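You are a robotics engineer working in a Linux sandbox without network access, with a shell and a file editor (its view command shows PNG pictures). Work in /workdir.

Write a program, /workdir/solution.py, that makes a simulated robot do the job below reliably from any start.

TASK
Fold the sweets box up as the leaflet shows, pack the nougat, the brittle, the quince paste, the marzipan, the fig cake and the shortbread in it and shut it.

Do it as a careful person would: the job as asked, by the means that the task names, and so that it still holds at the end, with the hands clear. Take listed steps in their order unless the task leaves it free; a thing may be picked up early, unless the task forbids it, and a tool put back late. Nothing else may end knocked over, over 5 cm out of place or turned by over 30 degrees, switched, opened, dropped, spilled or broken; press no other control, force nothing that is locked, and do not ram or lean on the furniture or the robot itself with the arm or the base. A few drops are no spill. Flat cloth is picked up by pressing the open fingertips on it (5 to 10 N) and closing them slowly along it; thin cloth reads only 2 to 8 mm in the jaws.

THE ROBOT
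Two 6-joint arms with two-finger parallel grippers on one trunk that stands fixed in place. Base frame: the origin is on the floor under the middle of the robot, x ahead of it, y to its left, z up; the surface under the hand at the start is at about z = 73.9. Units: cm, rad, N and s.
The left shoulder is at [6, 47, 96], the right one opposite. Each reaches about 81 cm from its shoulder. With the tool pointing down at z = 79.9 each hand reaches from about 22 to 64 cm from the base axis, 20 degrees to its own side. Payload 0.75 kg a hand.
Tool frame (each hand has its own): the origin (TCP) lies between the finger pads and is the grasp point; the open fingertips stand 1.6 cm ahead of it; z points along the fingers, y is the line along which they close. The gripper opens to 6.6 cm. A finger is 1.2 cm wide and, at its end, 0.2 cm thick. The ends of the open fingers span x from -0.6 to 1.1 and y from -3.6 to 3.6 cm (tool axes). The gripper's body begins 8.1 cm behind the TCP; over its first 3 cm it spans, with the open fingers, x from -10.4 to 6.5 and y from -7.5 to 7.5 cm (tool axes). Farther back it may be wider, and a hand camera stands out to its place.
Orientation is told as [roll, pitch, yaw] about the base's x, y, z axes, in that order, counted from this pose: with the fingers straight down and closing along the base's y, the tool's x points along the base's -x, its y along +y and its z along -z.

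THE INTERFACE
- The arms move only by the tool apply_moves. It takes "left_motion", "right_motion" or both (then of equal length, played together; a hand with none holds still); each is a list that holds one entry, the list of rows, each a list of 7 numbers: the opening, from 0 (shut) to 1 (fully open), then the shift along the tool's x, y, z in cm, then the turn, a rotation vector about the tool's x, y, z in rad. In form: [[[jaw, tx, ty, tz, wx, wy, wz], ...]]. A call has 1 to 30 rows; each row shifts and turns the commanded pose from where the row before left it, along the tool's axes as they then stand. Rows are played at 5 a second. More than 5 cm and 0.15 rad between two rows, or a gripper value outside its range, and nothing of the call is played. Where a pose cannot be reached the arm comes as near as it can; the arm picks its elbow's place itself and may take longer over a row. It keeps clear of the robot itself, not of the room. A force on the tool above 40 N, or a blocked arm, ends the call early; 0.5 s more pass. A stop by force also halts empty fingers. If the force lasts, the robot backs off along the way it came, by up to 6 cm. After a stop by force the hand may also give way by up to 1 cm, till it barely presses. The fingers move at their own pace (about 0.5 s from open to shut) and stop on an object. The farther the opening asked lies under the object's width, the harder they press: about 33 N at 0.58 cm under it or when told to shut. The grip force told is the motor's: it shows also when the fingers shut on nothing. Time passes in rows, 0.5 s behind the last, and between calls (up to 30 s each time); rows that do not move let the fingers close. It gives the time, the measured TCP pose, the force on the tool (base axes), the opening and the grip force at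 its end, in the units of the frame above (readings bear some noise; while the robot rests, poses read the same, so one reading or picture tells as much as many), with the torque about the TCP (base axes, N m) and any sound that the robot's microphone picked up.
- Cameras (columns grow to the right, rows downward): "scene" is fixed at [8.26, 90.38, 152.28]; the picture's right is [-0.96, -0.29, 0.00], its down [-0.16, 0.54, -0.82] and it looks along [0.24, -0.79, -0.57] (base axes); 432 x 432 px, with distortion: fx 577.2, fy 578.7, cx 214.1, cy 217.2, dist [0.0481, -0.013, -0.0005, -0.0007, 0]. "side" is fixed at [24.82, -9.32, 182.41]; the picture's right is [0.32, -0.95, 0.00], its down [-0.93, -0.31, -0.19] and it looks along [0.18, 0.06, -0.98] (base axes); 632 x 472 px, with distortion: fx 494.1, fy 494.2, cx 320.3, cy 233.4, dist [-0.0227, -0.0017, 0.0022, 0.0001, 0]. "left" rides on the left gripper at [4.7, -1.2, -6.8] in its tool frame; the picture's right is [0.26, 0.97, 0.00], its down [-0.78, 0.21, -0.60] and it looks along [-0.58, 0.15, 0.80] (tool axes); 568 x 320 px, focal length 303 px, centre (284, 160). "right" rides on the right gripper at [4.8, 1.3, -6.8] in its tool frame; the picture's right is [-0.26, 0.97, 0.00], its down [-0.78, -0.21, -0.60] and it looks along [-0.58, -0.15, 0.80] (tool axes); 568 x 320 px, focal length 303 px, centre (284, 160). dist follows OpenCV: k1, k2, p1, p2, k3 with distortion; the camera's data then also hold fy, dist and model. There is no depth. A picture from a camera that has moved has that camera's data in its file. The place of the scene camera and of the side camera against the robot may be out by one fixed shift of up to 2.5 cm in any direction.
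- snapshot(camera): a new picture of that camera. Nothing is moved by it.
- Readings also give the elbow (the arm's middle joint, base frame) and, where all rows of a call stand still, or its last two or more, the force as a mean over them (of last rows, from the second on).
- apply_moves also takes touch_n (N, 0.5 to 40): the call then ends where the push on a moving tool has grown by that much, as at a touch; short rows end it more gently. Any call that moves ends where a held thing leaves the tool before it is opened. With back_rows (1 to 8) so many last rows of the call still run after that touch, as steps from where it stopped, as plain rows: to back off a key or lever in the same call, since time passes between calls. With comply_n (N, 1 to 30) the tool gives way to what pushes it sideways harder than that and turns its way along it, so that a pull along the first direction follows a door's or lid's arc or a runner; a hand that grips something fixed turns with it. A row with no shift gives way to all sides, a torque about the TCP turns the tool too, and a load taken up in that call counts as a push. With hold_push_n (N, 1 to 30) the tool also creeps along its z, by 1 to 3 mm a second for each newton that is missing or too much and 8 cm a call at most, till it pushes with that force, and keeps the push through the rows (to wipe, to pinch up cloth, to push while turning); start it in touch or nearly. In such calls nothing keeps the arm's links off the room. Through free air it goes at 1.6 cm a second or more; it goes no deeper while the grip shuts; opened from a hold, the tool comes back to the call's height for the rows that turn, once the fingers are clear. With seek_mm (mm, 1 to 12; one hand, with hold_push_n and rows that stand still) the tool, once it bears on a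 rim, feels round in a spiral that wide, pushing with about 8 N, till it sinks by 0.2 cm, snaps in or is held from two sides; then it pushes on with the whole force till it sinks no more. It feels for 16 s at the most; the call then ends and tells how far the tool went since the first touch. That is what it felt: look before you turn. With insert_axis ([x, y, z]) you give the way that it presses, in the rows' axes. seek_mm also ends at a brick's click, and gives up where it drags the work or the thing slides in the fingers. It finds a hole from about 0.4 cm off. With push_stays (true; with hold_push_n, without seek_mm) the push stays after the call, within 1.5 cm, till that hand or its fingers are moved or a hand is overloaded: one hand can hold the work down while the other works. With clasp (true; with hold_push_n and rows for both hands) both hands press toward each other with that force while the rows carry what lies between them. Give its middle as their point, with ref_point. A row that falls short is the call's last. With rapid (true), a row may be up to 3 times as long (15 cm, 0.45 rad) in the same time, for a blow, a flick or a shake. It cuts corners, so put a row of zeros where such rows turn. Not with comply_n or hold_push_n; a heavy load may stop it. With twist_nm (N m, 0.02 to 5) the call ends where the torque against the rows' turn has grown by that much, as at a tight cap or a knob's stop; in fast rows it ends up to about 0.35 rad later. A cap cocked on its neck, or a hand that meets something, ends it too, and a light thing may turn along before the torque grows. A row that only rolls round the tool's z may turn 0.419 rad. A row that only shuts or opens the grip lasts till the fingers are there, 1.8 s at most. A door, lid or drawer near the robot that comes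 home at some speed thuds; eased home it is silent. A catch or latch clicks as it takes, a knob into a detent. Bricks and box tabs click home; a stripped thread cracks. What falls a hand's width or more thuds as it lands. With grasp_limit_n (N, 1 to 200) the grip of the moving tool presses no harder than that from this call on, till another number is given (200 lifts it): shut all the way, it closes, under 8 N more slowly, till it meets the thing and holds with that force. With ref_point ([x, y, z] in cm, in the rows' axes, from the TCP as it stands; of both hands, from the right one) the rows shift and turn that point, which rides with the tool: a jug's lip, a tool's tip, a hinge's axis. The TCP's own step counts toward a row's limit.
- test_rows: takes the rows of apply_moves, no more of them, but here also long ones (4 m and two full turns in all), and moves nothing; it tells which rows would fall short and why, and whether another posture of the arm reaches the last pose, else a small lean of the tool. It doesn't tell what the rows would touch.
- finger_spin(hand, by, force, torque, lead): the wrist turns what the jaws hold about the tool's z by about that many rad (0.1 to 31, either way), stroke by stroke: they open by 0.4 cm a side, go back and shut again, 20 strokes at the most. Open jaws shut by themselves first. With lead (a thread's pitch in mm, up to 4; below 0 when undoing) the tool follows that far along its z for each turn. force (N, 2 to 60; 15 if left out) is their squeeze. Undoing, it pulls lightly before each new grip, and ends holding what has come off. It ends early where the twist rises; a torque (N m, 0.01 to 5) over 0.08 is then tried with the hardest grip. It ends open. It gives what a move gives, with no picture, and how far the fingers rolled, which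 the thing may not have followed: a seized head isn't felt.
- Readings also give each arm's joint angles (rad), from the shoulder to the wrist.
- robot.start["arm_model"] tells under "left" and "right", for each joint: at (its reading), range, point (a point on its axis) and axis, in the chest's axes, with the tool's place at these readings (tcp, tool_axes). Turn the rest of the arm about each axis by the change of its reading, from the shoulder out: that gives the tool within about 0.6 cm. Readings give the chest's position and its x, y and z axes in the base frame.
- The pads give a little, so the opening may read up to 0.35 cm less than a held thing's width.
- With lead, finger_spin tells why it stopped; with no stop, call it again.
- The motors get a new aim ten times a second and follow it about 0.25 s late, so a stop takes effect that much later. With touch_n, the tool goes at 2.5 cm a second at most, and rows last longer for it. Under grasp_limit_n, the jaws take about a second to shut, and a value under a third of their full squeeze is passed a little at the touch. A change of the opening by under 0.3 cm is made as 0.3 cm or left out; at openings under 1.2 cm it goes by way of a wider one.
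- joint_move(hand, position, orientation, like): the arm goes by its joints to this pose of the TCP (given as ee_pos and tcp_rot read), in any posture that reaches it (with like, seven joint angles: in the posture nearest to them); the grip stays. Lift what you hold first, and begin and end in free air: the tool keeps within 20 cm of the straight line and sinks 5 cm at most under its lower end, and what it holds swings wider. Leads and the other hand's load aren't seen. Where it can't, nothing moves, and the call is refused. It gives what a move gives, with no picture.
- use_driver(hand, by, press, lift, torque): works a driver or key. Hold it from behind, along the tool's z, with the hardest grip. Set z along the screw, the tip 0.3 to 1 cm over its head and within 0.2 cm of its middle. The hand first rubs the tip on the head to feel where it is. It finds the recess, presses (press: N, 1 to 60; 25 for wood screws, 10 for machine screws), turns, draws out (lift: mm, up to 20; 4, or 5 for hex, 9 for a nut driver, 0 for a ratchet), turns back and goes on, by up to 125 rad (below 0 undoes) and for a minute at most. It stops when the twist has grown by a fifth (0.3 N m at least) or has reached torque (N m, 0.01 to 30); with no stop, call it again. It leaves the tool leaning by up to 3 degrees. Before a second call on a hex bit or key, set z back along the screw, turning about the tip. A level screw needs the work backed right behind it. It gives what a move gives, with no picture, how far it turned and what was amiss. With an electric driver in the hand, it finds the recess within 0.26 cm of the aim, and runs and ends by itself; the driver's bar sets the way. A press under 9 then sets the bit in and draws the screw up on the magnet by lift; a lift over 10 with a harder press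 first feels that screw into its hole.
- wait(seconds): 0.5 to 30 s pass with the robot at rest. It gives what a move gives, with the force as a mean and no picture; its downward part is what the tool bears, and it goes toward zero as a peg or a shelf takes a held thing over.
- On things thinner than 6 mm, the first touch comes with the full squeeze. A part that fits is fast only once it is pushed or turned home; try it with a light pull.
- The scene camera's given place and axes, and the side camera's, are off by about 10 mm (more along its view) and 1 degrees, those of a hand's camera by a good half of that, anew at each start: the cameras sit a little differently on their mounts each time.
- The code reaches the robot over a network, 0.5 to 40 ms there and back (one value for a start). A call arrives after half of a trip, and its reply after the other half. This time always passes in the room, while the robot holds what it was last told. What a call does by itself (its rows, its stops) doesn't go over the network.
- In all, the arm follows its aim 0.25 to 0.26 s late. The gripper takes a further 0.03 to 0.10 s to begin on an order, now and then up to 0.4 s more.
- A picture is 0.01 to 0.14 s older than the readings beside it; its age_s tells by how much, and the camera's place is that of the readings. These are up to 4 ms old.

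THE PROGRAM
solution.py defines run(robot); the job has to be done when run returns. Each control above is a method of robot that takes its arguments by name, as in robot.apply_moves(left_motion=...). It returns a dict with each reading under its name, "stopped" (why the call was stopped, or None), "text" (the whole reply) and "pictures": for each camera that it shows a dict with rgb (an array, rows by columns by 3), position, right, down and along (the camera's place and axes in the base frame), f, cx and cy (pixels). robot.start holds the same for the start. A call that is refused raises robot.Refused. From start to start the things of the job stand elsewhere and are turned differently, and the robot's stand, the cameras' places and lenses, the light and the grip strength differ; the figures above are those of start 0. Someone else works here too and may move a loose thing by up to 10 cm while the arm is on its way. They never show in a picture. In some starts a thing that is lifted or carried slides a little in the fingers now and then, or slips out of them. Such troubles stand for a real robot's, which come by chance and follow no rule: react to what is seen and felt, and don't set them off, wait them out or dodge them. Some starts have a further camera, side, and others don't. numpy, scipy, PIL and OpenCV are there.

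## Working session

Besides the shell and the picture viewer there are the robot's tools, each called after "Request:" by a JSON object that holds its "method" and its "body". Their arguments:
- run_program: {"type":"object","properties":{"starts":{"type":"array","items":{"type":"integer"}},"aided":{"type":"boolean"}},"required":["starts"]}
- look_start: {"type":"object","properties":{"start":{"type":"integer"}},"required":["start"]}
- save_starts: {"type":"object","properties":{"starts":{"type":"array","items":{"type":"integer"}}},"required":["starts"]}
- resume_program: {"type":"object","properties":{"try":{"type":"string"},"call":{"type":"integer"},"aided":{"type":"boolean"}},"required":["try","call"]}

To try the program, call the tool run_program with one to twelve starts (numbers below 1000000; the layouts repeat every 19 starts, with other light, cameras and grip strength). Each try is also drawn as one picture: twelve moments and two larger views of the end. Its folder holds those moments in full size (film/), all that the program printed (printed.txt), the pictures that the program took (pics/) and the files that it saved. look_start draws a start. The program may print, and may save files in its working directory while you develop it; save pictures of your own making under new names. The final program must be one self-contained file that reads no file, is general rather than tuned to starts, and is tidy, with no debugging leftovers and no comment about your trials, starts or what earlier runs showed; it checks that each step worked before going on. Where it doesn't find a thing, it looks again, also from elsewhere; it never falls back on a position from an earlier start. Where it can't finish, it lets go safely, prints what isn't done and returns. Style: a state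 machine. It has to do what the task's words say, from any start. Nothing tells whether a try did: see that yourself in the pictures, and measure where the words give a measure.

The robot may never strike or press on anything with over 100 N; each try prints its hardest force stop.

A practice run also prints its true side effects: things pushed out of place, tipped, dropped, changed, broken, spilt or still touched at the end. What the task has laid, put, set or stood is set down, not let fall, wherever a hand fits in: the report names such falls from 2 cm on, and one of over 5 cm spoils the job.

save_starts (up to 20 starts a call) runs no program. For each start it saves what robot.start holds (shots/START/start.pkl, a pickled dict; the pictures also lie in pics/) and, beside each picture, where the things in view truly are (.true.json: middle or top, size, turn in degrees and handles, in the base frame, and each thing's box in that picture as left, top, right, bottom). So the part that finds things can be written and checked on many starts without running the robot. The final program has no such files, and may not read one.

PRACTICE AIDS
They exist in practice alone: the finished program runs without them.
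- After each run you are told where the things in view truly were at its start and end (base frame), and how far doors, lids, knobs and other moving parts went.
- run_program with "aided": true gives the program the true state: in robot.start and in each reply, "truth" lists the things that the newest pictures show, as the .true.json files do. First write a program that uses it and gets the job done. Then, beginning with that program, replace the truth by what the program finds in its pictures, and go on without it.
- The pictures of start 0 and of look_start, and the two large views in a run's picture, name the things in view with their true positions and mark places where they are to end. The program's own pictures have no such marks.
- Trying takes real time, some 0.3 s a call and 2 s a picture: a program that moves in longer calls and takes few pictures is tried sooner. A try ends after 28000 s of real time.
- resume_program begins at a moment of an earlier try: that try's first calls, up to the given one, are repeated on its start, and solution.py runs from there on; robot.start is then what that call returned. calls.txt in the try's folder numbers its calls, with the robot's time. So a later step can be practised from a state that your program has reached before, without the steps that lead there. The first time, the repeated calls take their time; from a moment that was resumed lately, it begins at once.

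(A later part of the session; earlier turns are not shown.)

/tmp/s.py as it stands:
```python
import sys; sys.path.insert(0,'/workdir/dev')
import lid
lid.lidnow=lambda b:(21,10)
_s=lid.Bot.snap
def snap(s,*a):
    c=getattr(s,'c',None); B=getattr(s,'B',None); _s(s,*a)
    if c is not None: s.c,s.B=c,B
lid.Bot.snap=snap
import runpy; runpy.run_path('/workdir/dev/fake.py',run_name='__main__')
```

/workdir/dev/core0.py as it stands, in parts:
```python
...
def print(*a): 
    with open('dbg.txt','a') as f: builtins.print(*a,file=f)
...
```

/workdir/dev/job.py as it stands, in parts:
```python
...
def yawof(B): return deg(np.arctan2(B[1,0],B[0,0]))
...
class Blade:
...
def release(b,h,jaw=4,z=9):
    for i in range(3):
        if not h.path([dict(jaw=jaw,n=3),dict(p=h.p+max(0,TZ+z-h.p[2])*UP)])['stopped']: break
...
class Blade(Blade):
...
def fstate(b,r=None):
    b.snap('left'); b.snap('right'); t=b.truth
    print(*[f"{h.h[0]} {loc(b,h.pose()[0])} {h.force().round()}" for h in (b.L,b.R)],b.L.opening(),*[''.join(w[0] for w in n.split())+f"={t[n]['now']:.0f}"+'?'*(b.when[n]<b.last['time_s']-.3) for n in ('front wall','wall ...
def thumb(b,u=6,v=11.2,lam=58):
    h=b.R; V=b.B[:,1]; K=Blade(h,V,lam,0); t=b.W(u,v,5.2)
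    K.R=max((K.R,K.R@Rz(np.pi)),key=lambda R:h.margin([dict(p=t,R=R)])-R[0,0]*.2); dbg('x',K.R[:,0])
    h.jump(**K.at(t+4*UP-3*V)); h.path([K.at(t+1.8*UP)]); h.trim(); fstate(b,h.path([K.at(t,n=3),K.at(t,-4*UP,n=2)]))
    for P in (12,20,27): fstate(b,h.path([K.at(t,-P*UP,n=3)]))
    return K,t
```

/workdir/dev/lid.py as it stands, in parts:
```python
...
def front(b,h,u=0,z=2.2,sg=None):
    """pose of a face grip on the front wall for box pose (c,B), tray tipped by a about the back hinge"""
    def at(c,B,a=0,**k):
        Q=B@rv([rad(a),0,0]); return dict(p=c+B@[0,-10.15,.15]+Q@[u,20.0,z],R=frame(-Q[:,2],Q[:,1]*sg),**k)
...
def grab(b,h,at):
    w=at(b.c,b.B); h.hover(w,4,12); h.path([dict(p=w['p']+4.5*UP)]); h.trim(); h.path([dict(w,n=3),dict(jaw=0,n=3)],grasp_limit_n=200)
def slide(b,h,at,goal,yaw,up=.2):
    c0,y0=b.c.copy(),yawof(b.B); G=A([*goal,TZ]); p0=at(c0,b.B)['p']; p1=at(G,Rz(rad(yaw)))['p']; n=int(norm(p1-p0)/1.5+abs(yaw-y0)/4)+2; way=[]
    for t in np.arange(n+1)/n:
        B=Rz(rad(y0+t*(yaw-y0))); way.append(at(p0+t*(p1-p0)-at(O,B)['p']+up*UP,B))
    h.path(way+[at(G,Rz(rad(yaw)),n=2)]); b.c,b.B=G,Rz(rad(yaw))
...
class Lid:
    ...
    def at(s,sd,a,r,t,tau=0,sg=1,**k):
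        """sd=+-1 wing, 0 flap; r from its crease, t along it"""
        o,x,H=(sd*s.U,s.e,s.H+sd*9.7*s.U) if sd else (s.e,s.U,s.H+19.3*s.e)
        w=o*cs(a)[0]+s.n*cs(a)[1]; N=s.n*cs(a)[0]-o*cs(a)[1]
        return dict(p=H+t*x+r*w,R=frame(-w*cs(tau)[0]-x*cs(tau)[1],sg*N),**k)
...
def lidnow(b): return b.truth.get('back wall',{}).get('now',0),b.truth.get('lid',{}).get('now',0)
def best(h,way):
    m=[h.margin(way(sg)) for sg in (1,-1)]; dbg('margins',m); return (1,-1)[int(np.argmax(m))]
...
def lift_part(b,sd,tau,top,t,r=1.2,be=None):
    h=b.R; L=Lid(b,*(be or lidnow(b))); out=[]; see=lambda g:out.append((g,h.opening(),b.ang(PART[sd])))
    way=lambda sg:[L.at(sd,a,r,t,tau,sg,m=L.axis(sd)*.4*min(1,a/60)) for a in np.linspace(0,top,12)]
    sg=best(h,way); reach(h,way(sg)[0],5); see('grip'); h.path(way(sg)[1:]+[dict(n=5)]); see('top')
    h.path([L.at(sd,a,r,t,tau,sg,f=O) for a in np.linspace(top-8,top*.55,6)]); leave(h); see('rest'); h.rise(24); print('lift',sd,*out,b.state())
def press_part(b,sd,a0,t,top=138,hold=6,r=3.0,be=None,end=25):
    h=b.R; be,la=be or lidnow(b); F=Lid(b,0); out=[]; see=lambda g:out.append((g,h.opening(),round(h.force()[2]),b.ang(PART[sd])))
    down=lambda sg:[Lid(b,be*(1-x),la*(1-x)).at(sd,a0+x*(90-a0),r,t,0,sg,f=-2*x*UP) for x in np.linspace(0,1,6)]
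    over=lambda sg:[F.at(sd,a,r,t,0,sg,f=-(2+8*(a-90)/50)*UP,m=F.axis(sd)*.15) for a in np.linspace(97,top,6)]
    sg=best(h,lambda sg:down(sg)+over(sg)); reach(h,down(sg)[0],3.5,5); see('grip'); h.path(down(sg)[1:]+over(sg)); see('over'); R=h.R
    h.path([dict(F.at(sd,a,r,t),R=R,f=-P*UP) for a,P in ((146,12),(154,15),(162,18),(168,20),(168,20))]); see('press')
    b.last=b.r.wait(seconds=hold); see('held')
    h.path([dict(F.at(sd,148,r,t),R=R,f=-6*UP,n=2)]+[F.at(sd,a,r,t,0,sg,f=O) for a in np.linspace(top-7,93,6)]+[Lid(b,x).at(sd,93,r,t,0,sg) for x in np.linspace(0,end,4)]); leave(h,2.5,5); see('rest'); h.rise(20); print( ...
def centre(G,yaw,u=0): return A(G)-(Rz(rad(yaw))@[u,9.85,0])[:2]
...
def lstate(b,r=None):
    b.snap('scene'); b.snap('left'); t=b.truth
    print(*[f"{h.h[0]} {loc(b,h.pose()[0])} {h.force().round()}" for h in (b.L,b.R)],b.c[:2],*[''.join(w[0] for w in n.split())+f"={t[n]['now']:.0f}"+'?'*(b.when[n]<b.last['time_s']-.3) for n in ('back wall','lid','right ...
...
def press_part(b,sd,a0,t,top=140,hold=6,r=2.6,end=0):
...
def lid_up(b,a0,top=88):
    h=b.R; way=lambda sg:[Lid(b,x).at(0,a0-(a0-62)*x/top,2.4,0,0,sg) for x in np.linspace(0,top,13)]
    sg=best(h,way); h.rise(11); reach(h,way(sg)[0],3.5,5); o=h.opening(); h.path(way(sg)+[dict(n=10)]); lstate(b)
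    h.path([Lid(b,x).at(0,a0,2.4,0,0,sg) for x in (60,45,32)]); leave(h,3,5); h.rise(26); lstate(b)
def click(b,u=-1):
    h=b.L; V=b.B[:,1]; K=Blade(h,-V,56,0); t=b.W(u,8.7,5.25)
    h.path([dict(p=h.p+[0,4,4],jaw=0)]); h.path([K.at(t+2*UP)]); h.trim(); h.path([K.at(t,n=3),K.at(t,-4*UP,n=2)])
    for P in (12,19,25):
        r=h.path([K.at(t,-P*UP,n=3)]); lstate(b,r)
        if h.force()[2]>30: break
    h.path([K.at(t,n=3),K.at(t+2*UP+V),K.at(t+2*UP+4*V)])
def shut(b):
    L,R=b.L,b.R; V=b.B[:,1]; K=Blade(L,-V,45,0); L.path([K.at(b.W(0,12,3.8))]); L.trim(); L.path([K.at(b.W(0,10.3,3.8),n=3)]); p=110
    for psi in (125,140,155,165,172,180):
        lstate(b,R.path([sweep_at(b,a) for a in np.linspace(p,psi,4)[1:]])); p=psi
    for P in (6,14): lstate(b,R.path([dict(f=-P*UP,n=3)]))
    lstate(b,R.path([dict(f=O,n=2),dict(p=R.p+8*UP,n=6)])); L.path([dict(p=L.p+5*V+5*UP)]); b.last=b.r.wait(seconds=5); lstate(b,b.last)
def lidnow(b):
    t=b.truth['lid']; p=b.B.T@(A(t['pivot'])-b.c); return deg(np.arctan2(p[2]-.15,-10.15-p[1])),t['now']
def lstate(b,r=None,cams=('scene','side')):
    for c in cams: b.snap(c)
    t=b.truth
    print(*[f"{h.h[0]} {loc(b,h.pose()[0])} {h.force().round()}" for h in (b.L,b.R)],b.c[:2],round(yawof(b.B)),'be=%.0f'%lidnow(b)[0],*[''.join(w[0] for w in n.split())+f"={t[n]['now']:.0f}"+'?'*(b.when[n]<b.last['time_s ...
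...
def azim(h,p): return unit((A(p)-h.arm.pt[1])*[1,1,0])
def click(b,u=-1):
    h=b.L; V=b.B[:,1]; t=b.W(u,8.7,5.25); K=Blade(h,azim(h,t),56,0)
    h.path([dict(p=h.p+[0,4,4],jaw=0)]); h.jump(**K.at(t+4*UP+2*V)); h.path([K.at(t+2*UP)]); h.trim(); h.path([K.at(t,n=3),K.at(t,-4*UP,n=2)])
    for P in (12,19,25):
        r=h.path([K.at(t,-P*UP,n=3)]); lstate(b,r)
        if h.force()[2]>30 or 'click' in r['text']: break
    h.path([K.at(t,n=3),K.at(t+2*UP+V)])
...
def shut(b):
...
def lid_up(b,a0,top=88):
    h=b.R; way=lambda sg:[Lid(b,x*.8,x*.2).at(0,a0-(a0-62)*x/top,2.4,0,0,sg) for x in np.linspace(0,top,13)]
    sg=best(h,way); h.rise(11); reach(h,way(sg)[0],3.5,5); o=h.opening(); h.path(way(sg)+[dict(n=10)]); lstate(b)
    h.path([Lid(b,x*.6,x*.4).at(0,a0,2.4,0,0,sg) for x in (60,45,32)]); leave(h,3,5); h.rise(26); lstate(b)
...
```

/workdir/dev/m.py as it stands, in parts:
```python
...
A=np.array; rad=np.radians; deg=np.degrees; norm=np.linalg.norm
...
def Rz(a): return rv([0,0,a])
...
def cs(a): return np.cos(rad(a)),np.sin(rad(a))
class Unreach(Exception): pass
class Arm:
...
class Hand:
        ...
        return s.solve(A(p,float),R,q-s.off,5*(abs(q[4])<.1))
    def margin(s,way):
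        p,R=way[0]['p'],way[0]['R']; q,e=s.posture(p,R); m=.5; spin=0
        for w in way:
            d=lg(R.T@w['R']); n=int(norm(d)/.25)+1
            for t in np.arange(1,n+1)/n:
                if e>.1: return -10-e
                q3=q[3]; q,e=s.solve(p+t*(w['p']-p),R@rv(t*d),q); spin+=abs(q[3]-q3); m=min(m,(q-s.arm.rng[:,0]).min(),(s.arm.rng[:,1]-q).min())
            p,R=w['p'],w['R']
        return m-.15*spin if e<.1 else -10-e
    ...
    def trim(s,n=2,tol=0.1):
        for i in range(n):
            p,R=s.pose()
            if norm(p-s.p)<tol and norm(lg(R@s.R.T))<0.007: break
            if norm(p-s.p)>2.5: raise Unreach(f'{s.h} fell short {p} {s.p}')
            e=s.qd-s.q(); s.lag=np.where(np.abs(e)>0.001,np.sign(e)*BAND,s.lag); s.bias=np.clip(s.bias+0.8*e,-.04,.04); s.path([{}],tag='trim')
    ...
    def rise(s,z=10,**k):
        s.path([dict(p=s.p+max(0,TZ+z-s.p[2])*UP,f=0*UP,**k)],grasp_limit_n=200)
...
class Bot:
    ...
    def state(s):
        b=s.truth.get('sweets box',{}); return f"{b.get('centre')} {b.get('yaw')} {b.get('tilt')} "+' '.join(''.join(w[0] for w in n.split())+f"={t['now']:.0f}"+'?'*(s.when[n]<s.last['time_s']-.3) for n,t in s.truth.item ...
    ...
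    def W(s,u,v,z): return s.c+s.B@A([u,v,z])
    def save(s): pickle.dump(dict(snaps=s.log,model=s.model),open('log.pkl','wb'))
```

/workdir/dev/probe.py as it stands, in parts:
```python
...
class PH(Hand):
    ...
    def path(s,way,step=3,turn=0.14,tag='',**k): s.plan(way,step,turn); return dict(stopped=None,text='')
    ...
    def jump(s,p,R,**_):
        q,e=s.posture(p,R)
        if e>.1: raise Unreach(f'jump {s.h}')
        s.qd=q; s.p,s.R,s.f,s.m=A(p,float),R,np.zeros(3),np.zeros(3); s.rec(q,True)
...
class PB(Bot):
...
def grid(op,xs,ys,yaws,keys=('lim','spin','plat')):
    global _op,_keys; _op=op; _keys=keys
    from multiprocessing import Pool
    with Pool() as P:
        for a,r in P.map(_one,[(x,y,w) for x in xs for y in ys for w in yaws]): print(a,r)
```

```bash
cd /workdir && sed -n '502,548p' runs/079_start17/calls.txt | awk '{printf "%s %s %s; ",$1,$2,substr($4,1,1)}'; cat > /tmp/t5.py <<'E'
import sys; sys.path.insert(0,'/workdir/dev')
from probe import *
import lid; lid.dbg=m.dbg
from lid import *
b=PB((33,-14),0); h=b.R
for sd in (1,-1):
  for yaw in ((-6,0,6,12,18) if sd>0 else (15,20,25,30)):
    b.B=Rz(rad(yaw)); b.c=A([*centre((30.5,-5),yaw),TZ]); L=Lid(b,20,10); o=[]
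    for t in (11,15):
     for tau in (40,50,60,70,80,90):
        def way(sg):
            w=[L.at(sd,a,1.2,t,tau,sg) for a in np.linspace(0,122,8)]
            return [dict(p=w[0]['p']-7*w[0]['R'][:,2],R=w[0]['R'])]+w
        o.append(max(h.margin(way(sg)) for sg in (1,-1)))
    print(sd,yaw,A(o).clip(-1,1).round(2))
E
python3 /tmp/t5.py
```

```text
502 519.5 s; 503 519.6 s; 504 519.6 s; 505 521.5 a; 506 522.4 a; 507 524.7 j; 508 525.6 a; 509 526.5 a; 510 527.2 a; 511 529.6 a; 512 535.7 a; 513 535.8 s; 514 538.7 a; 515 542.1 a; 516 544.6 a; 517 544.7 s; 518 544.7 s; 519 546.5 a; 520 546.5 s; 521 546.5 s; 522 547.3 a; 523 549.7 j; 524 550.7 a; 525 551.4 a; 526 552.1 a; 527 554.5 a; 528 554.5 s; 529 554.6 s; 530 555.5 a; 531 558.0 j; 532 558.8 a; 533 559.5 a; 534 561.5 a; 535 561.5 s; 536 567.5 a; 537 567.5 s; 538 570.5 a; 539 572.2 a; 540 572.3 s; 541 573.4 a; 542 575.8 a; 543 575.8 s; 544 575.8 s; 545 576.8 a; 546 576.9 s; 547 576.9 s; 1 -6 [ 0.02  0.14  0.32  0.41  0.44  0.47 -0.06  0.09  0.26  0.43  0.45  0.48]
1 0 [-1.    0.    0.21  0.41  0.45  0.48 -1.   -0.07  0.14  0.33  0.46  0.48]
1 6 [-1.   -1.    0.06  0.27  0.43  0.48 -1.   -1.   -0.03  0.21  0.41  0.49]
1 12 [-1.   -1.   -1.    0.1   0.29  0.43 -1.   -1.   -1.    0.02  0.28  0.44]
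1 18 [-1.   -1.   -1.   -1.    0.1   0.3  -1.   -1.   -1.   -1.    0.01  0.27]
-1 15 [-0.18  0.06  0.27  0.39  0.44  0.48 -0.01  0.19  0.36  0.41  0.45  0.48]
-1 20 [0.01 0.23 0.34 0.4  0.45 0.48 0.15 0.31 0.36 0.41 0.45 0.48]
-1 25 [0.18 0.29 0.36 0.41 0.45 0.48 0.25 0.32 0.37 0.42 0.46 0.43]
-1 30 [0.24 0.31 0.36 0.41 0.45 0.45 0.27 0.32 0.37 0.42 0.43 0.34]
```

```bash
cd /workdir && cat > /tmp/t6.py <<'E'
import sys; sys.path.insert(0,'/workdir/dev')
from probe import *
import lid; lid.dbg=m.dbg
from lid import *
def op(sd,t):
  def f(b):
    b.c=A([*centre(b.c[:2],yawof(b.B)),TZ]); h=b.R; F=Lid(b,0)
    def way(sg):
        w=[F.at(sd,a,2.8,t,0,sg) for a in np.linspace(79,139,7)]; return [dict(p=w[0]['p']-6.5*w[0]['R'][:,2],R=w[0]['R'])]+w+[dict(F.at(sd,163,2.8,t),R=w[-1]['R'])]
    sg=best(h,way); w=way(sg); h.jump(**w[0]); h.path(w)
  return f
for sd,t in ((1,11),(1,8),(-1,11),(-1,14),(0,0)):
    print(sd,t); grid(op(sd,t),(30.5,),(-5,),(8,12,16,20,24),('lim','spin','plat','leaf'))
E
python3 /tmp/t6.py
```

```text
1 11
(30.5, -5, 8) lim=29.7(r2) plat=4.3(r) leaf=7.8(r) spin=-8(r)
(30.5, -5, 12) lim=32.1(r1) plat=6.9(r) leaf=5.4(r) spin=-1.5(r)
(30.5, -5, 16) lim=28.2(r1) plat=9.5(r) leaf=3.2(r) spin=-9.3(r)
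(30.5, -5, 20) lim=23.9(r1) plat=12.1(r) leaf=1.1(r) spin=-20.3(r)
(30.5, -5, 24) FAIL  right
1 8
(30.5, -5, 8) lim=30.6(r2) plat=3.9(r) leaf=8.2(r) spin=-27.3(r)
(30.5, -5, 12) lim=32(r1) plat=6.3(r) leaf=6.1(r) spin=-14.6(r)
(30.5, -5, 16) lim=28.2(r1) plat=8.6(r) leaf=4(r) spin=-1.6(r)
(30.5, -5, 20) lim=24.3(r1) plat=11(r) leaf=2.1(r) spin=-5.5(r)
(30.5, -5, 24) lim=19.9(r1) plat=13.4(r) leaf=0.4(r) spin=-23.6(r)
-1 11
(30.5, -5, 8) lim=17.4(r2) plat=1.9(r) leaf=17.1(r) spin=-3.7(r)
(30.5, -5, 12) lim=22.1(r2) plat=1.9(r) leaf=14.6(r) spin=-0.5(r)
(30.5, -5, 16) lim=23.9(r1) plat=3.1(r) leaf=12.1(r) spin=-2.4(r)
(30.5, -5, 20) lim=20.9(r1) plat=5.3(r) leaf=9.8(r) spin=-4.3(r)
(30.5, -5, 24) lim=17.6(r1) plat=7.6(r) leaf=7.5(r) spin=-5.3(r)
-1 14
(30.5, -5, 8) lim=17.2(r2) plat=1.9(r) leaf=16.7(r) spin=-0.7(r)
(30.5, -5, 12) lim=22.5(r2) plat=1.9(r) leaf=14(r) spin=-3.9(r)
(30.5, -5, 16) lim=23.6(r1) plat=4(r) leaf=11.3(r) spin=-5.7(r)
(30.5, -5, 20) lim=20.4(r1) plat=6.1(r) leaf=8.8(r) spin=-6.5(r)
(30.5, -5, 24) lim=16.8(r1) plat=8.6(r) leaf=6.3(r) spin=-6.8(r)
0 0
(30.5, -5, 8) lim=34.5(r1) plat=10.3(r) leaf=15.6(r) spin=-9.1(r)
(30.5, -5, 12) lim=33.2(r1) plat=12.4(r) leaf=12.3(r) spin=-8.6(r)
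(30.5, -5, 16) lim=31.8(r1) plat=14.6(r) leaf=9.2(r) spin=-8.3(r)
(30.5, -5, 20) lim=30.3(r1) plat=16.8(r) leaf=6.1(r) spin=-8(r)
(30.5, -5, 24) lim=28.6(r1) plat=18.8(r) leaf=3.2(r) spin=-7.8(r)
```

```bash
cd /workdir && cat > solution.py <<'E'
import sys,time; sys.path.insert(0,'/workdir/dev')
from lid import *
def run(robot):
    b=Bot(robot,17); L=b.L; R=b.R; G=(30.5,-5); L.jaw=0; be=(20,10)
    def look(): b.snap('scene'); b.snap('right')
    try:
        look(); click(b); L.path([dict(p=L.p+[0,3,6])]); look(); at=front(b,L,z=2); grab(b,L,at); slide(b,L,at,centre(G,14),14); look(); print(b.state())
        lift_part(b,-1,76,126,14,be=be); lift_part(b,1,80,128,14,be=be); look()
        press_part(b,0,0,0,be=be); look()
        press_part(b,1,64,9.5); look()
        press_part(b,-1,64,11); look()
        release(b,L,3,7.5); lstate(b); L.path([dict(p=L.p+[0,4,4],jaw=0)])
        t=b.W(0,0,.3); K=Blade(L,azim(L,t),30,0); L.jump(**K.at(t+9*UP)); L.path([K.at(t+3*UP)]); L.trim(); L.path([K.at(t,n=3),K.at(t,-8*UP,n=2)])
        lid_up(b,92); L.path([K.at(t,n=2),K.at(t+9*UP)]); shut(b)
    except (Unreach,robot.Refused) as e: print('FAIL',e)
    finally: b.snap('scene'); b.snap('right'); print(b.state()); b.save()
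E
python3 /tmp/s.py 079_start17 5 | cut -c1-150 | tail -2
```

```text
[34.6, -14.3, 74.0] -156.0 0 wt=73 fw=90 iw=106 lfe=90 lbe=78 ls=88 rs=89 bw=20 rbe=81
sim s 188.60000000000036
```

Request:
{"method": "resume_program", "body": {"try": "079_start17", "call": 521, "aided": true}}

```text
start 17: the program ran to its end; ended at 619 s after 67 calls; force stops 0; side effects: sweets box front is still touched; sweets box inner is still touched; picture: runs/080_start17/film.png
truly, at the start (base frame, cm): sweets box middle [41.2, -15.1, 74.0], turned -179.0 degrees; nougat middle [28.4, 10.8, 74.8], turned 5.0 degrees; sweets box inside top [41.2, -15.3, 74.2], turned -179.0 degrees; brittle middle [29.3, 21.3, 74.8], turned -24.0 degrees; quince paste middle [39.0, 9.9, 74.8], turned -4.0 degrees; marzipan middle [40.4, 23.0, 74.8], turned -30.0 degrees; fig cake middle [56.7, 9.2, 74.8], turned 20.0 degrees; shortbread middle [48.5, 11.5, 74.8], turned 36.0 degrees; sweets box inner wall middle [40.9, 3.0, 74.0], turned to 0.0 degrees (shut 90.0, open 0.0); sweets box right side middle [28.6, -15.4, 74.0], turned to 0.0 degrees (shut 90.0, open 0.0); sweets box wall top middle [40.9, 0.3, 74.0], turned to -0.0 degrees (shut 90.0, open 0.0); sweets box right front ear middle [28.4, -2.6, 74.0], turned to -0.0 degrees (shut 90.0, open 0.0); sweets box front wall middle [41.0, -2.5, 74.0], turned to -0.0 degrees (shut 90.0, open 0.0); sweets box right back ear middle [28.8, -27.9, 74.0], turned to 0.0 degrees (shut 90.0, open 0.0); sweets box back wall middle [41.4, -27.8, 74.0], turned to -0.0 degrees (shut 90.0, open 0.0); sweets box left side middle [53.8, -14.9, 74.0], turned to 0.0 degrees (shut 90.0, open 0.0)
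truly, at the end (base frame, cm): sweets box middle [32.6, -14.5, 74.0], turned -167.0 degrees; nougat middle [28.4, 10.8, 74.8], turned 5.0 degrees; sweets box inside top [32.7, -14.6, 74.2], turned -167.0 degrees; brittle middle [29.3, 21.3, 74.8], turned -24.0 degrees; quince paste middle [39.0, 9.9, 74.8], turned -4.0 degrees; marzipan middle [40.4, 23.0, 74.8], turned -30.0 degrees; fig cake middle [56.7, 9.2, 74.8], turned 20.0 degrees; shortbread middle [48.5, 11.5, 74.8], turned 36.0 degrees; sweets box inner wall middle [30.5, -5.2, 76.7], turned to 101.0 degrees (shut 90.0, open 0.0); sweets box front wall middle [30.3, -4.6, 76.5], turned to 89.9 degrees (shut 90.0, open 0.0); sweets box wall top middle [30.4, -4.9, 79.0], turned to 79.4 degrees (shut 90.0, open 0.0); sweets box lid flap middle [40.8, -48.9, 81.2], turned to 1.1 degrees (shut 90.0, open 0.0); sweets box left front ear middle [37.5, -3.2, 76.6], turned to 89.6 degrees (shut 90.0, open 0.0); sweets box left side middle [42.6, -12.1, 76.5], turned to 88.8 degrees (shut 90.0, open 0.0); sweets box right side middle [22.7, -16.8, 76.5], turned to 88.9 degrees (shut 90.0, open 0.0); sweets box lid middle [38.2, -38.0, 77.9], turned to 1.3 degrees (shut 90.0, open 0.0)
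truly, parts that move: sweets box inner wall turns from 90 (shut) to 0 (open) degrees: 0 at the start, 0 to 106.9 on the way, 101 at the end; sweets box right side turns from 90 (shut) to 0 (open) degrees: 0 at the start, 0 to 89.4 on the way, 88.9 at the end; sweets box wall top turns from 90 (shut) to 0 (open) degrees: -0 at the start, -0 to 90.9 on the way, 79.4 at the end; sweets box right front ear turns from 90 (shut) to 0 (open) degrees: -0 at the start, -0 to -0 on the way, -0 at the end; sweets box front wall turns from 90 (shut) to 0 (open) degrees: -0 at the start, -0 to 90.5 on the way, 89.9 at the end; sweets box right back ear turns from 90 (shut) to 0 (open) degrees: 0 at the start, 0 to 81.3 on the way, 81.3 at the end; sweets box back wall turns from 90 (shut) to 0 (open) degrees: -0 at the start, -0 to 66.3 on the way, 17.5 at the end; sweets box left side turns from 90 (shut) to 0 (open) degrees: 0 at the start, 0 to 89.4 on the way, 88.8 at the end
l [-1.   8.7  5.3] [-1.  2. 14.] r [ 3.8 -0.6 26.2] [ 1.  1. -2.] [ 34.6 -14.3] 24 be=21 la=9 wt=73 rbe=81 lbe=78 []
l [-1.1  8.7  5.2] [ 2. -5. 21.] r [ 3.8 -0.6 26.2] [ 1.  1. -1.] [ 34.6 -14.3] 24 be=21 la=9 wt=77 rbe=81 lbe=78 []
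l [-1.1  8.7  5.2] [ 1. -4. 29.] r [ 3.8 -0.7 26.3] [ 1.  2. -1.] [ 34.6 -14.2] 24 be=21 la=9 wt=83 rbe=81 lbe=78 []
[33.3, -14.3, 74.1] -164.0 0 wt=84 fw=90 ls=89 iw=96 lbe=78 rs=89 rbe=81 bw=18
lift -1 ('grip', 0.19, 0.2) ('top', 0.3, 118.2) ('rest', 3.01, 62.7) [33.4, -14.2, 74.1] -165.0 0 wt=80? fw=90? ls=89? iw=101? lbe=78? rs=89? rbe=81? bw=18? rlw=63? lf=1? l=1?
lift 1 ('grip', 0.0, 1.6) ('top', 0.0, 1.4) ('rest', 3.01, 1.4) [32.6, -14.4, 74.0] -167.0 0 wt=79? fw=90? ls=89? iw=101? lbe=78? rs=89? rbe=81? bw=18? rlw=63? lf=1? l=1? llw=1?
FAIL missed
[32.6, -14.5, 74.0] -167.0 0 wt=79 fw=90 ls=89 iw=101 lbe=78? rs=89 rbe=81? bw=18? rlw=63? lf=1 l=1 llw=1? lfe=90
```

```bash
cd /workdir && grep -v snap runs/080_start17/dbg.txt | cut -c1-150 | sed -n '22,42p'; tail -3 runs/080_start17/calls.txt; python3 - <<'E'
s=open('dev/m.py').read()
s=s.replace("""m=min(m,(q-s.arm.rng[:,0]).min(),(s.arm.rng[:,1]-q).min())""","""m=min(m,(q-s.arm.rng[:,0]).min(),(s.arm.rng[:,1]-q).min(),.2*s.room(q))""")
s=s.replace("""    def margin(s,way):""","""    def room(s,q):
        p,R=s.at(q); P=p+BODY@R.T; return min(np.maximum(P[:,0]-18,P[:,2]-83).min(),P[:,2].min()-TZ)
    def margin(s,way):""")
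s=s.replace("class Unreach","BODY=A([[x,y,z] for x,y in ((-10.4,-2.5),(-10.4,2.5),(6.5,-2.5),(6.5,2.5),(-2,7.5),(2,7.5),(-2,-7.5),(2,-7.5)) for z in (-9.7,-12.7)])\nclass Unreach")
open('dev/m.py','w').write(s)
E
cat > solution.py <<'E'
import sys,time; sys.path.insert(0,'/workdir/dev')
from lid import *
def run(robot):
    b=Bot(robot,17); L=b.L; R=b.R; G=(30.5,-5); L.jaw=0
    def look(): b.snap('scene'); b.snap('side'); b.snap('right')
    try:
        R.path([dict(jaw=5),dict(p=R.p+[0,-3,0])]); R.path([dict(p=R.p+[0,-3,12])]); look(); release(b,L,3,7.5); L.path([dict(p=L.p+[0,4,4],jaw=0)])
        t=b.W(0,1,.3); K=Blade(L,azim(L,t),30,0)
        def pin(): L.jump(**K.at(t+9*UP)); L.path([K.at(t+3*UP)]); L.trim(); L.path([K.at(t,n=3),K.at(t,-12*UP,n=2)]); look()
        pin(); print(lidnow(b)); lift_part(b,1,70,126,14); look(); print(lidnow(b))
        press_part(b,0,0,0,be=lidnow(b)); look()
        press_part(b,1,63,9.5); look()
        press_part(b,-1,63,11); look()
        lid_up(b,92); L.path([K.at(t,n=2),K.at(t+9*UP)]); look(); click(b); shut(b)
    except (Unreach,robot.Refused) as e: print('FAIL',e)
    finally: b.snap('scene'); b.snap('right'); print(b.state()); b.save()
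E
sed -i 's/for P in (12,19,25):/for P in (19,26,30):/; s/if h.force()\[2\]>30 or .click. in r\[.text.\]: break/if h.force()[2]>31: break/' dev/lid.py; sed -i 's/(21,10)/(17.5,1.3)/' /tmp/s.py;  python3 /tmp/s.py 080_start17 | cut -c1-150 | tail -2; grep margins /tmp/fake/dbg.txt
```

```text
574.3 r  [ 29.9 -47.8  85.1] e [-0.3  0.1 -0.3] [0.5 0.7 0.3] F [ 0. -1.  2.] 1 j 5.04 0.0
575.0 r trim [ 30.2 -47.9  85.4] e [-0.   0.1 -0. ] [-0.1 -0.  -0.3] F [ 0.  1. -2.] 2 j 5.04 0.0
577.0 r  [ 30.2 -43.3  82.7] e [-0.1 -0.2  0. ] [-0.   0.3 -0.1] F [ 0. -3.  4.] 1 j 0.19 25.5
583.0 r  [ 31.6 -43.1  83.3] e [-0.3 -0.9 -0.3] [-0.3 -1.7  1.6] F [-5. -7. -2.] 6 j 0.3 25.2
586.2 r  [ 31.  -42.6  83.7] e [ 0.2 -0.2 -0. ] [-0.4  0.1 -1. ] F [ 4. -3. -3.] 2 j 0.21 25.0
587.9 r  [ 31.3 -46.7  87.6] e [-0.3  0.  -0.2] [-0.1  0.2  0. ] F [ 1. -0. -3.] 0 j 3.01 0.0
589.5 r  [ 31.4 -46.8  98. ] e [-0.1 -0.   0.1] [-0.1  0.3 -0.3] F [-1.  1. -3.] 1 j 3.01 0.0
margins [-0.0458342295818509, 0.25161015952308813]
590.5 r  [ 31.5 -46.7  98.1] e [-0.1  0.   0.2] [ 0.   0.2 -0.4] F [-0.  0. -2.] 1 j 5.01 0.1
592.9 r jump [ 54.1 -43.9  86.5] e [-0.1  0.  -0.4] [ 0.4  0.6 -0.2] F [-8.  3.  1.] 0 j 5.01 0.0
593.6 r  [ 52.8 -41.4  84.7] e [-0.2  0.2 -0.7] [0.3 0.9 0.1] F [ 9. -2. -2.] 1 j 5.01 0.0
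594.3 r trim [ 52.9 -41.5  85.1] e [-0.1  0.1 -0.4] [0.  0.5 0.2] F [ 1.  1. -3.] 1 j 5.01 0.0
595.1 r trim [ 53.1 -41.6  85.5] e [ 0.  -0.   0.1] [-0.2 -0.3  0. ] F [ 9. -2. -3.] 1 j 5.01 0.1
597.4 r  [ 52.3 -40.5  83.8] e [ 1.3 -3.2  1.1] [-0.5 -2.6 -4.5] F [  8. -10.   4.] 5 j 0.0 19.2
603.4 r  [ 49.  -37.3  83.9] e [0.1 0.1 0.3] [-0.  -2.2  1.4] F [ 6. -1. -3.] 2 j 0.0 19.5
606.4 r  [ 50.1 -37.3  84.2] e [ 0.1 -0.3  0.5] [-0.3 -0.6 -0.3] F [-5.  2.  1.] 1 j 0.0 19.4
608.2 r  [ 51.6 -41.6  87.9] e [ 0.  -0.2  0.4] [-0.1 -0.3 -0.5] F [-6.  1. -0.] 1 j 3.01 0.1
609.5 r  [ 51.6 -41.6  97.9] e [ 0.  -0.3 -0. ] [-0.3 -0.1 -0.5] F [ 1.  0. -2.] 2 j 3.01 0.0
margins [0.2012196793328226, -11.24518401964371]
610.4 r  [ 51.6 -41.6  97.9] e [ 0.  -0.3  0. ] [-0.3 -0.2 -0.6] F [ 2.  0. -4.] 1 j 3.01 0.0
611.3 r  [ 51.6 -41.7  98.1] e [ 0.  -0.3  0.2] [-0.3 -0.4 -0.5] F [ 4. -0. -2.] 2 j 4.99 0.2
586 618.8 s snapshot
587 618.9 s snapshot
588 618.9 s snapshot
[32.6, -14.5, 74.0] -167.0 0 wt=79 fw=90 ls=89 iw=101 lbe=78 rs=89 rbe=81 bw=18 rlw=63 lf=1 l=1 llw=1 lfe=90
sim s 10.899999999999977
margins [-11.766775005211366, -0.00670612387188281]
```

```bash
cd /workdir && python3 /tmp/s.py 080_start17 | cut -c1-150 | head; sed -i 's/lift_part(b,1,70,126,14)/lift_part(b,1,84,130,14.5,r=1.9)/' solution.py;  python3 /tmp/s.py 080_start17 | cut -c1-150 | tail -2; grep margins /tmp/fake/dbg.txt
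```

```text
(17.5, 1.3)
FAIL jump right [ 54.07 -46.12  82.61] 28.89 [-16.1   69.99   1.91  81.34 126.43 173.08]
[32.6, -14.5, 74.0] -167.0 0 wt=79 fw=90 ls=89 iw=101 lbe=78 rs=89 rbe=81 bw=18 rlw=63 lf=1 l=1 llw=1 lfe=90
sim s 10.899999999999977
[32.6, -14.5, 74.0] -167.0 0 wt=79 fw=90 ls=89 iw=101 lbe=78 rs=89 rbe=81 bw=18 rlw=63 lf=1 l=1 llw=1 lfe=90
sim s 164.00000000000034
margins [-12.887803664521398, 0.16773795986847906]
margins [0.1258614235686097, -11.186364645701172]
margins [0.4560493801690118, 0.47860554486554574]
margins [0.36997326989579987, 0.3776481176588623]
margins [0.0866702454234782, -10.710857702010616]
```

Request:
{"method": "resume_program", "body": {"try": "080_start17", "call": 588, "aided": true}}

```text
start 17: the program ran to its end; ended at 631 s after 18 calls; force stops 0; side effects: sweets box is still touched; picture: runs/081_start17/film.png
truly, at the start (base frame, cm): sweets box middle [41.2, -15.1, 74.0], turned -179.0 degrees; nougat middle [28.4, 10.8, 74.8], turned 5.0 degrees; sweets box inside top [41.2, -15.3, 74.2], turned -179.0 degrees; brittle middle [29.3, 21.3, 74.8], turned -24.0 degrees; quince paste middle [39.0, 9.9, 74.8], turned -4.0 degrees; marzipan middle [40.4, 23.0, 74.8], turned -30.0 degrees; fig cake middle [56.7, 9.2, 74.8], turned 20.0 degrees; shortbread middle [48.5, 11.5, 74.8], turned 36.0 degrees; sweets box inner wall middle [40.9, 3.0, 74.0], turned to 0.0 degrees (shut 90.0, open 0.0); sweets box right side middle [28.6, -15.4, 74.0], turned to 0.0 degrees (shut 90.0, open 0.0); sweets box wall top middle [40.9, 0.3, 74.0], turned to -0.0 degrees (shut 90.0, open 0.0); sweets box right front ear middle [28.4, -2.6, 74.0], turned to -0.0 degrees (shut 90.0, open 0.0); sweets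 box front wall middle [41.0, -2.5, 74.0], turned to -0.0 degrees (shut 90.0, open 0.0); sweets box right back ear middle [28.8, -27.9, 74.0], turned to 0.0 degrees (shut 90.0, open 0.0); sweets box back wall middle [41.4, -27.8, 74.0], turned to -0.0 degrees (shut 90.0, open 0.0); sweets box left side middle [53.8, -14.9, 74.0], turned to 0.0 degrees (shut 90.0, open 0.0)
truly, at the end (base frame, cm): sweets box middle [32.6, -14.4, 74.0], turned -167.0 degrees; nougat middle [28.4, 10.8, 74.8], turned 5.0 degrees; brittle middle [29.3, 21.3, 74.8], turned -24.0 degrees; quince paste middle [39.0, 9.9, 74.8], turned -4.0 degrees; marzipan middle [40.4, 23.0, 74.8], turned -30.0 degrees; fig cake middle [56.7, 9.2, 74.8], turned 20.0 degrees; shortbread middle [48.5, 11.5, 74.8], turned 36.0 degrees; sweets box inner wall middle [30.4, -5.2, 76.7], turned to 100.9 degrees (shut 90.0, open 0.0); sweets box front wall middle [30.3, -4.5, 76.5], turned to 89.5 degrees (shut 90.0, open 0.0); sweets box wall top middle [30.4, -4.8, 79.0], turned to 78.1 degrees (shut 90.0, open 0.0); sweets box right side middle [22.7, -16.8, 76.5], turned to 88.9 degrees (shut 90.0, open 0.0); sweets box left side middle [42.6, -12.1, 76.5], turned to 88.8 degrees (shut 90.0, open 0.0); sweets box right back ear middle [27.7, -26.1, 76.5], turned to 81.3 degrees (shut 90.0, open 0.0); sweets box left back ear middle [42.3, -22.8, 76.6], turned to 77.7 degrees (shut 90.0, open 0.0); sweets box back wall middle [35.5, -26.6, 74.7], turned to 14.7 degrees (shut 90.0, open 0.0); sweets box lid flap middle [40.8, -48.8, 81.2], turned to 1.1 degrees (shut 90.0, open 0.0)
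truly, parts that move: sweets box inner wall turns from 90 (shut) to 0 (open) degrees: 0 at the start, 0 to 106.1 on the way, 100.9 at the end; sweets box right side turns from 90 (shut) to 0 (open) degrees: 0 at the start, 0 to 89 on the way, 88.9 at the end; sweets box wall top turns from 90 (shut) to 0 (open) degrees: -0 at the start, -0 to 84.4 on the way, 78.1 at the end; sweets box right front ear turns from 90 (shut) to 0 (open) degrees: -0 at the start, -0 to -0 on the way, -0 at the end; sweets box front wall turns from 90 (shut) to 0 (open) degrees: -0 at the start, -0 to 90.5 on the way, 89.5 at the end; sweets box right back ear turns from 90 (shut) to 0 (open) degrees: 0 at the start, 0 to 81.3 on the way, 81.3 at the end; sweets box back wall turns from 90 (shut) to 0 (open) degrees: -0 at the start, -0 to 19.6 on the way, 14.7 at the end; sweets box left side turns from 90 (shut) to 0 (open) degrees: 0 at the start, 0 to 88.9 on the way, 88.8 at the end
(15.671725504841211, 0.0)
FAIL jump right [ 53.08 -47.61  81.57] 0.57 [-21.15  69.99  45.22  56.04 116.49 139.97]
[32.6, -14.4, 74.0] -167.0 0 iw=101 fw=90 wt=78 lfe=90? ls=89 rs=89 lf=1 lbe=78 rbe=81 bw=15
```

```bash
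cd /workdir && cat runs/069_start17/solution.py | tail -12; cat runs/069_start17/printed.txt | cut -c1-170; cat > solution.py <<'E'
import sys,time; sys.path.insert(0,'/workdir/dev')
from lid import *
import lid
def run(robot):
    b=Bot(robot,17); L=b.L; R=b.R; L.jaw=0
    try:
        lstate(b); R.path([dict(jaw=0)]); K,t=thumb(b,5.5,11.2,64)
        for i in range(2): L.path([dict(jaw=1.3,n=4)])
        fstate(b); release(b,L,3,7.5); fstate(b); R.path([K.at(t,n=3),K.at(t+4*UP-2*b.B[:,1])]); R.rise(26); lstate(b)
        click(b); shut(b)
    except (Unreach,robot.Refused) as e: print('FAIL',e)
    finally: b.snap('scene'); b.snap('right'); print(b.state()); b.save()
E
python3 /tmp/s.py 073_start17 24 | cut -c1-150 | tail -2
```

```text
import sys,time; sys.path.insert(0,'/workdir/dev')
from job import *
def run(robot):
    b=Bot(robot,17); b.snap('scene'); b.snap('right'); h=b.L; R=b.R; V=b.B[:,1]; U=b.B[:,0]; h.jaw=0
    try:
        K,t=thumb(b)
        fstate(b,h.path([dict(jaw=1.3,n=3)])); fstate(b,h.path([dict(jaw=0,n=3)]))
        fstate(b,R.path([K.at(t,n=3),K.at(t+4*UP-5*V)])); release(b,h,4,10); fstate(b)
    except (Unreach,robot.Refused) as e: print('FAIL',e)
    finally: b.snap('scene'); b.snap('right'); print(b.state()); b.save()
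l [-3.3  9.6  2.5] [-4.  3.  6.] r [ 6.1 11.   5.6] [ 0. -3.  3.] 0.82 fw=90 wt=60 iw=120 rs=88 ls=88 rfe=90 lfe=90 []
l [-3.3  9.6  2.5] [-4.  6.  7.] r [ 6.1 10.7  5.1] [ 3.  2. 13.] 0.82 fw=90 wt=60 iw=120 rs=88 ls=88 rfe=90 lfe=90? []
l [-3.3  9.6  2.5] [-6.  6.  4.] r [ 6.1 10.7  5.1] [ 6.  4. 26.] 0.85 fw=90 wt=61 iw=118 rs=88 ls=88 rfe=90 lfe=90? []
l [-3.2  9.7  2.4] [-6.  5.  2.] r [ 6.2 10.7  5. ] [ 8. 10. 35.] 0.9 fw=90 wt=67 iw=113 rs=88 ls=88 rfe=90 lfe=90? []
l [-3.1  9.8  2.2] [-3.  1.  4.] r [ 6.2 10.6  4.9] [ 8. 10. 34.] 1.38 fw=91 wt=78 iw=102 rs=89 ls=89 rfe=90 lfe=90? []
l [-3.2  9.6  2.2] [-7.  8. -1.] r [ 6.  10.7  4.9] [ 7.  6. 34.] 0.93 fw=90 wt=78 iw=102 rs=89 ls=89 rfe=90 lfe=90? []
l [-3.1  9.7  2.2] [-0. -2.  5.] r [5.7 6.8 9.7] [ 4.  3. -3.] 0.85 fw=90 wt=78 iw=102 rs=89 ls=89 rfe=90 lfe=90? []
l [-2.9 10.2  8.5] [ 1. -1. -3.] r [5.6 6.7 9.8] [ 4.  3. -4.] 3.95 fw=90 wt=72 iw=107 rs=88 ls=88 rfe=90 lfe=90? 
[34.4, -13.6, 74.1] 179.0 0 wt=72 iw=107 fw=90 rfe=90 ls=88 rs=88 lbe=77 lfe=90? rbe=81?
[33.1, -14.7, 74.0] -166.0 0 wt=72 iw=108 fw=90 lfe=90 ls=88 rs=88 lbe=78 rbe=82 lf=81 llw=93 l=49 rlw=93
sim s 63.499999999999886
```

Request:
{"method": "resume_program", "body": {"try": "073_start17", "call": 720, "aided": true}}

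```text
start 17: the program ran to its end; ended at 789 s after 6 calls; force stops 0; side effects: sweets box front is still touched; sweets box inner is still touched; picture: runs/082_start17/film.png
truly, at the start (base frame, cm): sweets box middle [41.2, -15.1, 74.0], turned -179.0 degrees; nougat middle [28.4, 10.8, 74.8], turned 5.0 degrees; sweets box inside top [41.2, -15.3, 74.2], turned -179.0 degrees; brittle middle [29.3, 21.3, 74.8], turned -24.0 degrees; quince paste middle [39.0, 9.9, 74.8], turned -4.0 degrees; marzipan middle [40.4, 23.0, 74.8], turned -30.0 degrees; fig cake middle [56.7, 9.2, 74.8], turned 20.0 degrees; shortbread middle [48.5, 11.5, 74.8], turned 36.0 degrees; sweets box inner wall middle [40.9, 3.0, 74.0], turned to 0.0 degrees (shut 90.0, open 0.0); sweets box right side middle [28.6, -15.4, 74.0], turned to 0.0 degrees (shut 90.0, open 0.0); sweets box wall top middle [40.9, 0.3, 74.0], turned to -0.0 degrees (shut 90.0, open 0.0); sweets box right front ear middle [28.4, -2.6, 74.0], turned to -0.0 degrees (shut 90.0, open 0.0); sweets box front wall middle [41.0, -2.5, 74.0], turned to -0.0 degrees (shut 90.0, open 0.0); sweets box right back ear middle [28.8, -27.9, 74.0], turned to 0.0 degrees (shut 90.0, open 0.0); sweets box back wall middle [41.4, -27.8, 74.0], turned to -0.0 degrees (shut 90.0, open 0.0); sweets box left side middle [53.8, -14.9, 74.0], turned to 0.0 degrees (shut 90.0, open 0.0)
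truly, at the end (base frame, cm): sweets box middle [33.1, -14.7, 74.0], turned -166.0 degrees; nougat middle [28.4, 10.8, 74.8], turned 5.0 degrees; sweets box inside top [33.1, -14.9, 74.2], turned -166.0 degrees; brittle middle [29.3, 21.3, 74.8], turned -24.0 degrees; quince paste middle [39.0, 9.9, 74.8], turned -4.0 degrees; marzipan middle [40.4, 23.0, 74.8], turned -30.0 degrees; fig cake middle [56.7, 9.2, 74.8], turned 20.0 degrees; shortbread middle [48.5, 11.5, 74.8], turned 36.0 degrees; sweets box inner wall middle [30.7, -5.5, 76.8], turned to 108.4 degrees (shut 90.0, open 0.0); sweets box wall top middle [30.6, -5.2, 79.1], turned to 71.7 degrees (shut 90.0, open 0.0); sweets box front wall middle [30.6, -4.9, 76.5], turned to 89.9 degrees (shut 90.0, open 0.0); sweets box left side middle [43.0, -12.2, 76.5], turned to 88.4 degrees (shut 90.0, open 0.0); sweets box right side middle [23.2, -17.3, 76.5], turned to 88.5 degrees (shut 90.0, open 0.0); sweets box lid flap middle [40.9, -44.9, 85.9], turned to 81.1 degrees (shut 90.0, open 0.0); sweets box left back ear middle [43.0, -22.9, 76.6], turned to 77.7 degrees (shut 90.0, open 0.0); sweets box right back ear middle [28.4, -26.5, 76.6], turned to 81.6 degrees (shut 90.0, open 0.0)
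truly, parts that move: sweets box inner wall turns from 90 (shut) to 0 (open) degrees: 0 at the start, 0 to 108.4 on the way, 108.4 at the end; sweets box right side turns from 90 (shut) to 0 (open) degrees: 0 at the start, 0 to 88.5 on the way, 88.5 at the end; sweets box wall top turns from 90 (shut) to 0 (open) degrees: -0 at the start, -0 to 71.7 on the way, 71.7 at the end; sweets box right front ear turns from 90 (shut) to 0 (open) degrees: -0 at the start, -0 to -0 on the way, -0 at the end; sweets box front wall turns from 90 (shut) to 0 (open) degrees: -0 at the start, -0 to 89.9 on the way, 89.9 at the end; sweets box right back ear turns from 90 (shut) to 0 (open) degrees: 0 at the start, 0 to 81.6 on the way, 81.6 at the end; sweets box back wall turns from 90 (shut) to 0 (open) degrees: -0 at the start, -0 to -0 on the way, -0 at the end; sweets box left side turns from 90 (shut) to 0 (open) degrees: 0 at the start, 0 to 88.4 on the way, 88.4 at the end
l [-0.   9.7  2.3] [-1.  4.  4.] r [ -0.  -27.1  26. ] [ 1. -0. -3.] [ 33.1 -14.7] 14 be=7 la=22 lf=81 wt=72 rbe=82 lbe=78 
FAIL it found no way there; nothing moved
[33.1, -14.7, 74.0] -166.0 0 iw=108 wt=72 fw=90 ls=88 rs=88 lf=81 lbe=78 rbe=82
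```

```bash
cd /workdir && sed -i 's/thumb(b,5.5,11.2,64)/thumb(b,8,11.2,58)/' solution.py; python3 /tmp/s.py 073_start17 24 | cut -c1-150 | tail -1; grep "^x" /tmp/fake/dbg.txt runs/069_start17/dbg.txt
```

```text
sim s 63.499999999999886
/tmp/fake/dbg.txt:x [-0.97 -0.24  0.  ]
runs/069_start17/dbg.txt:x [-1.  0.  0.]
```

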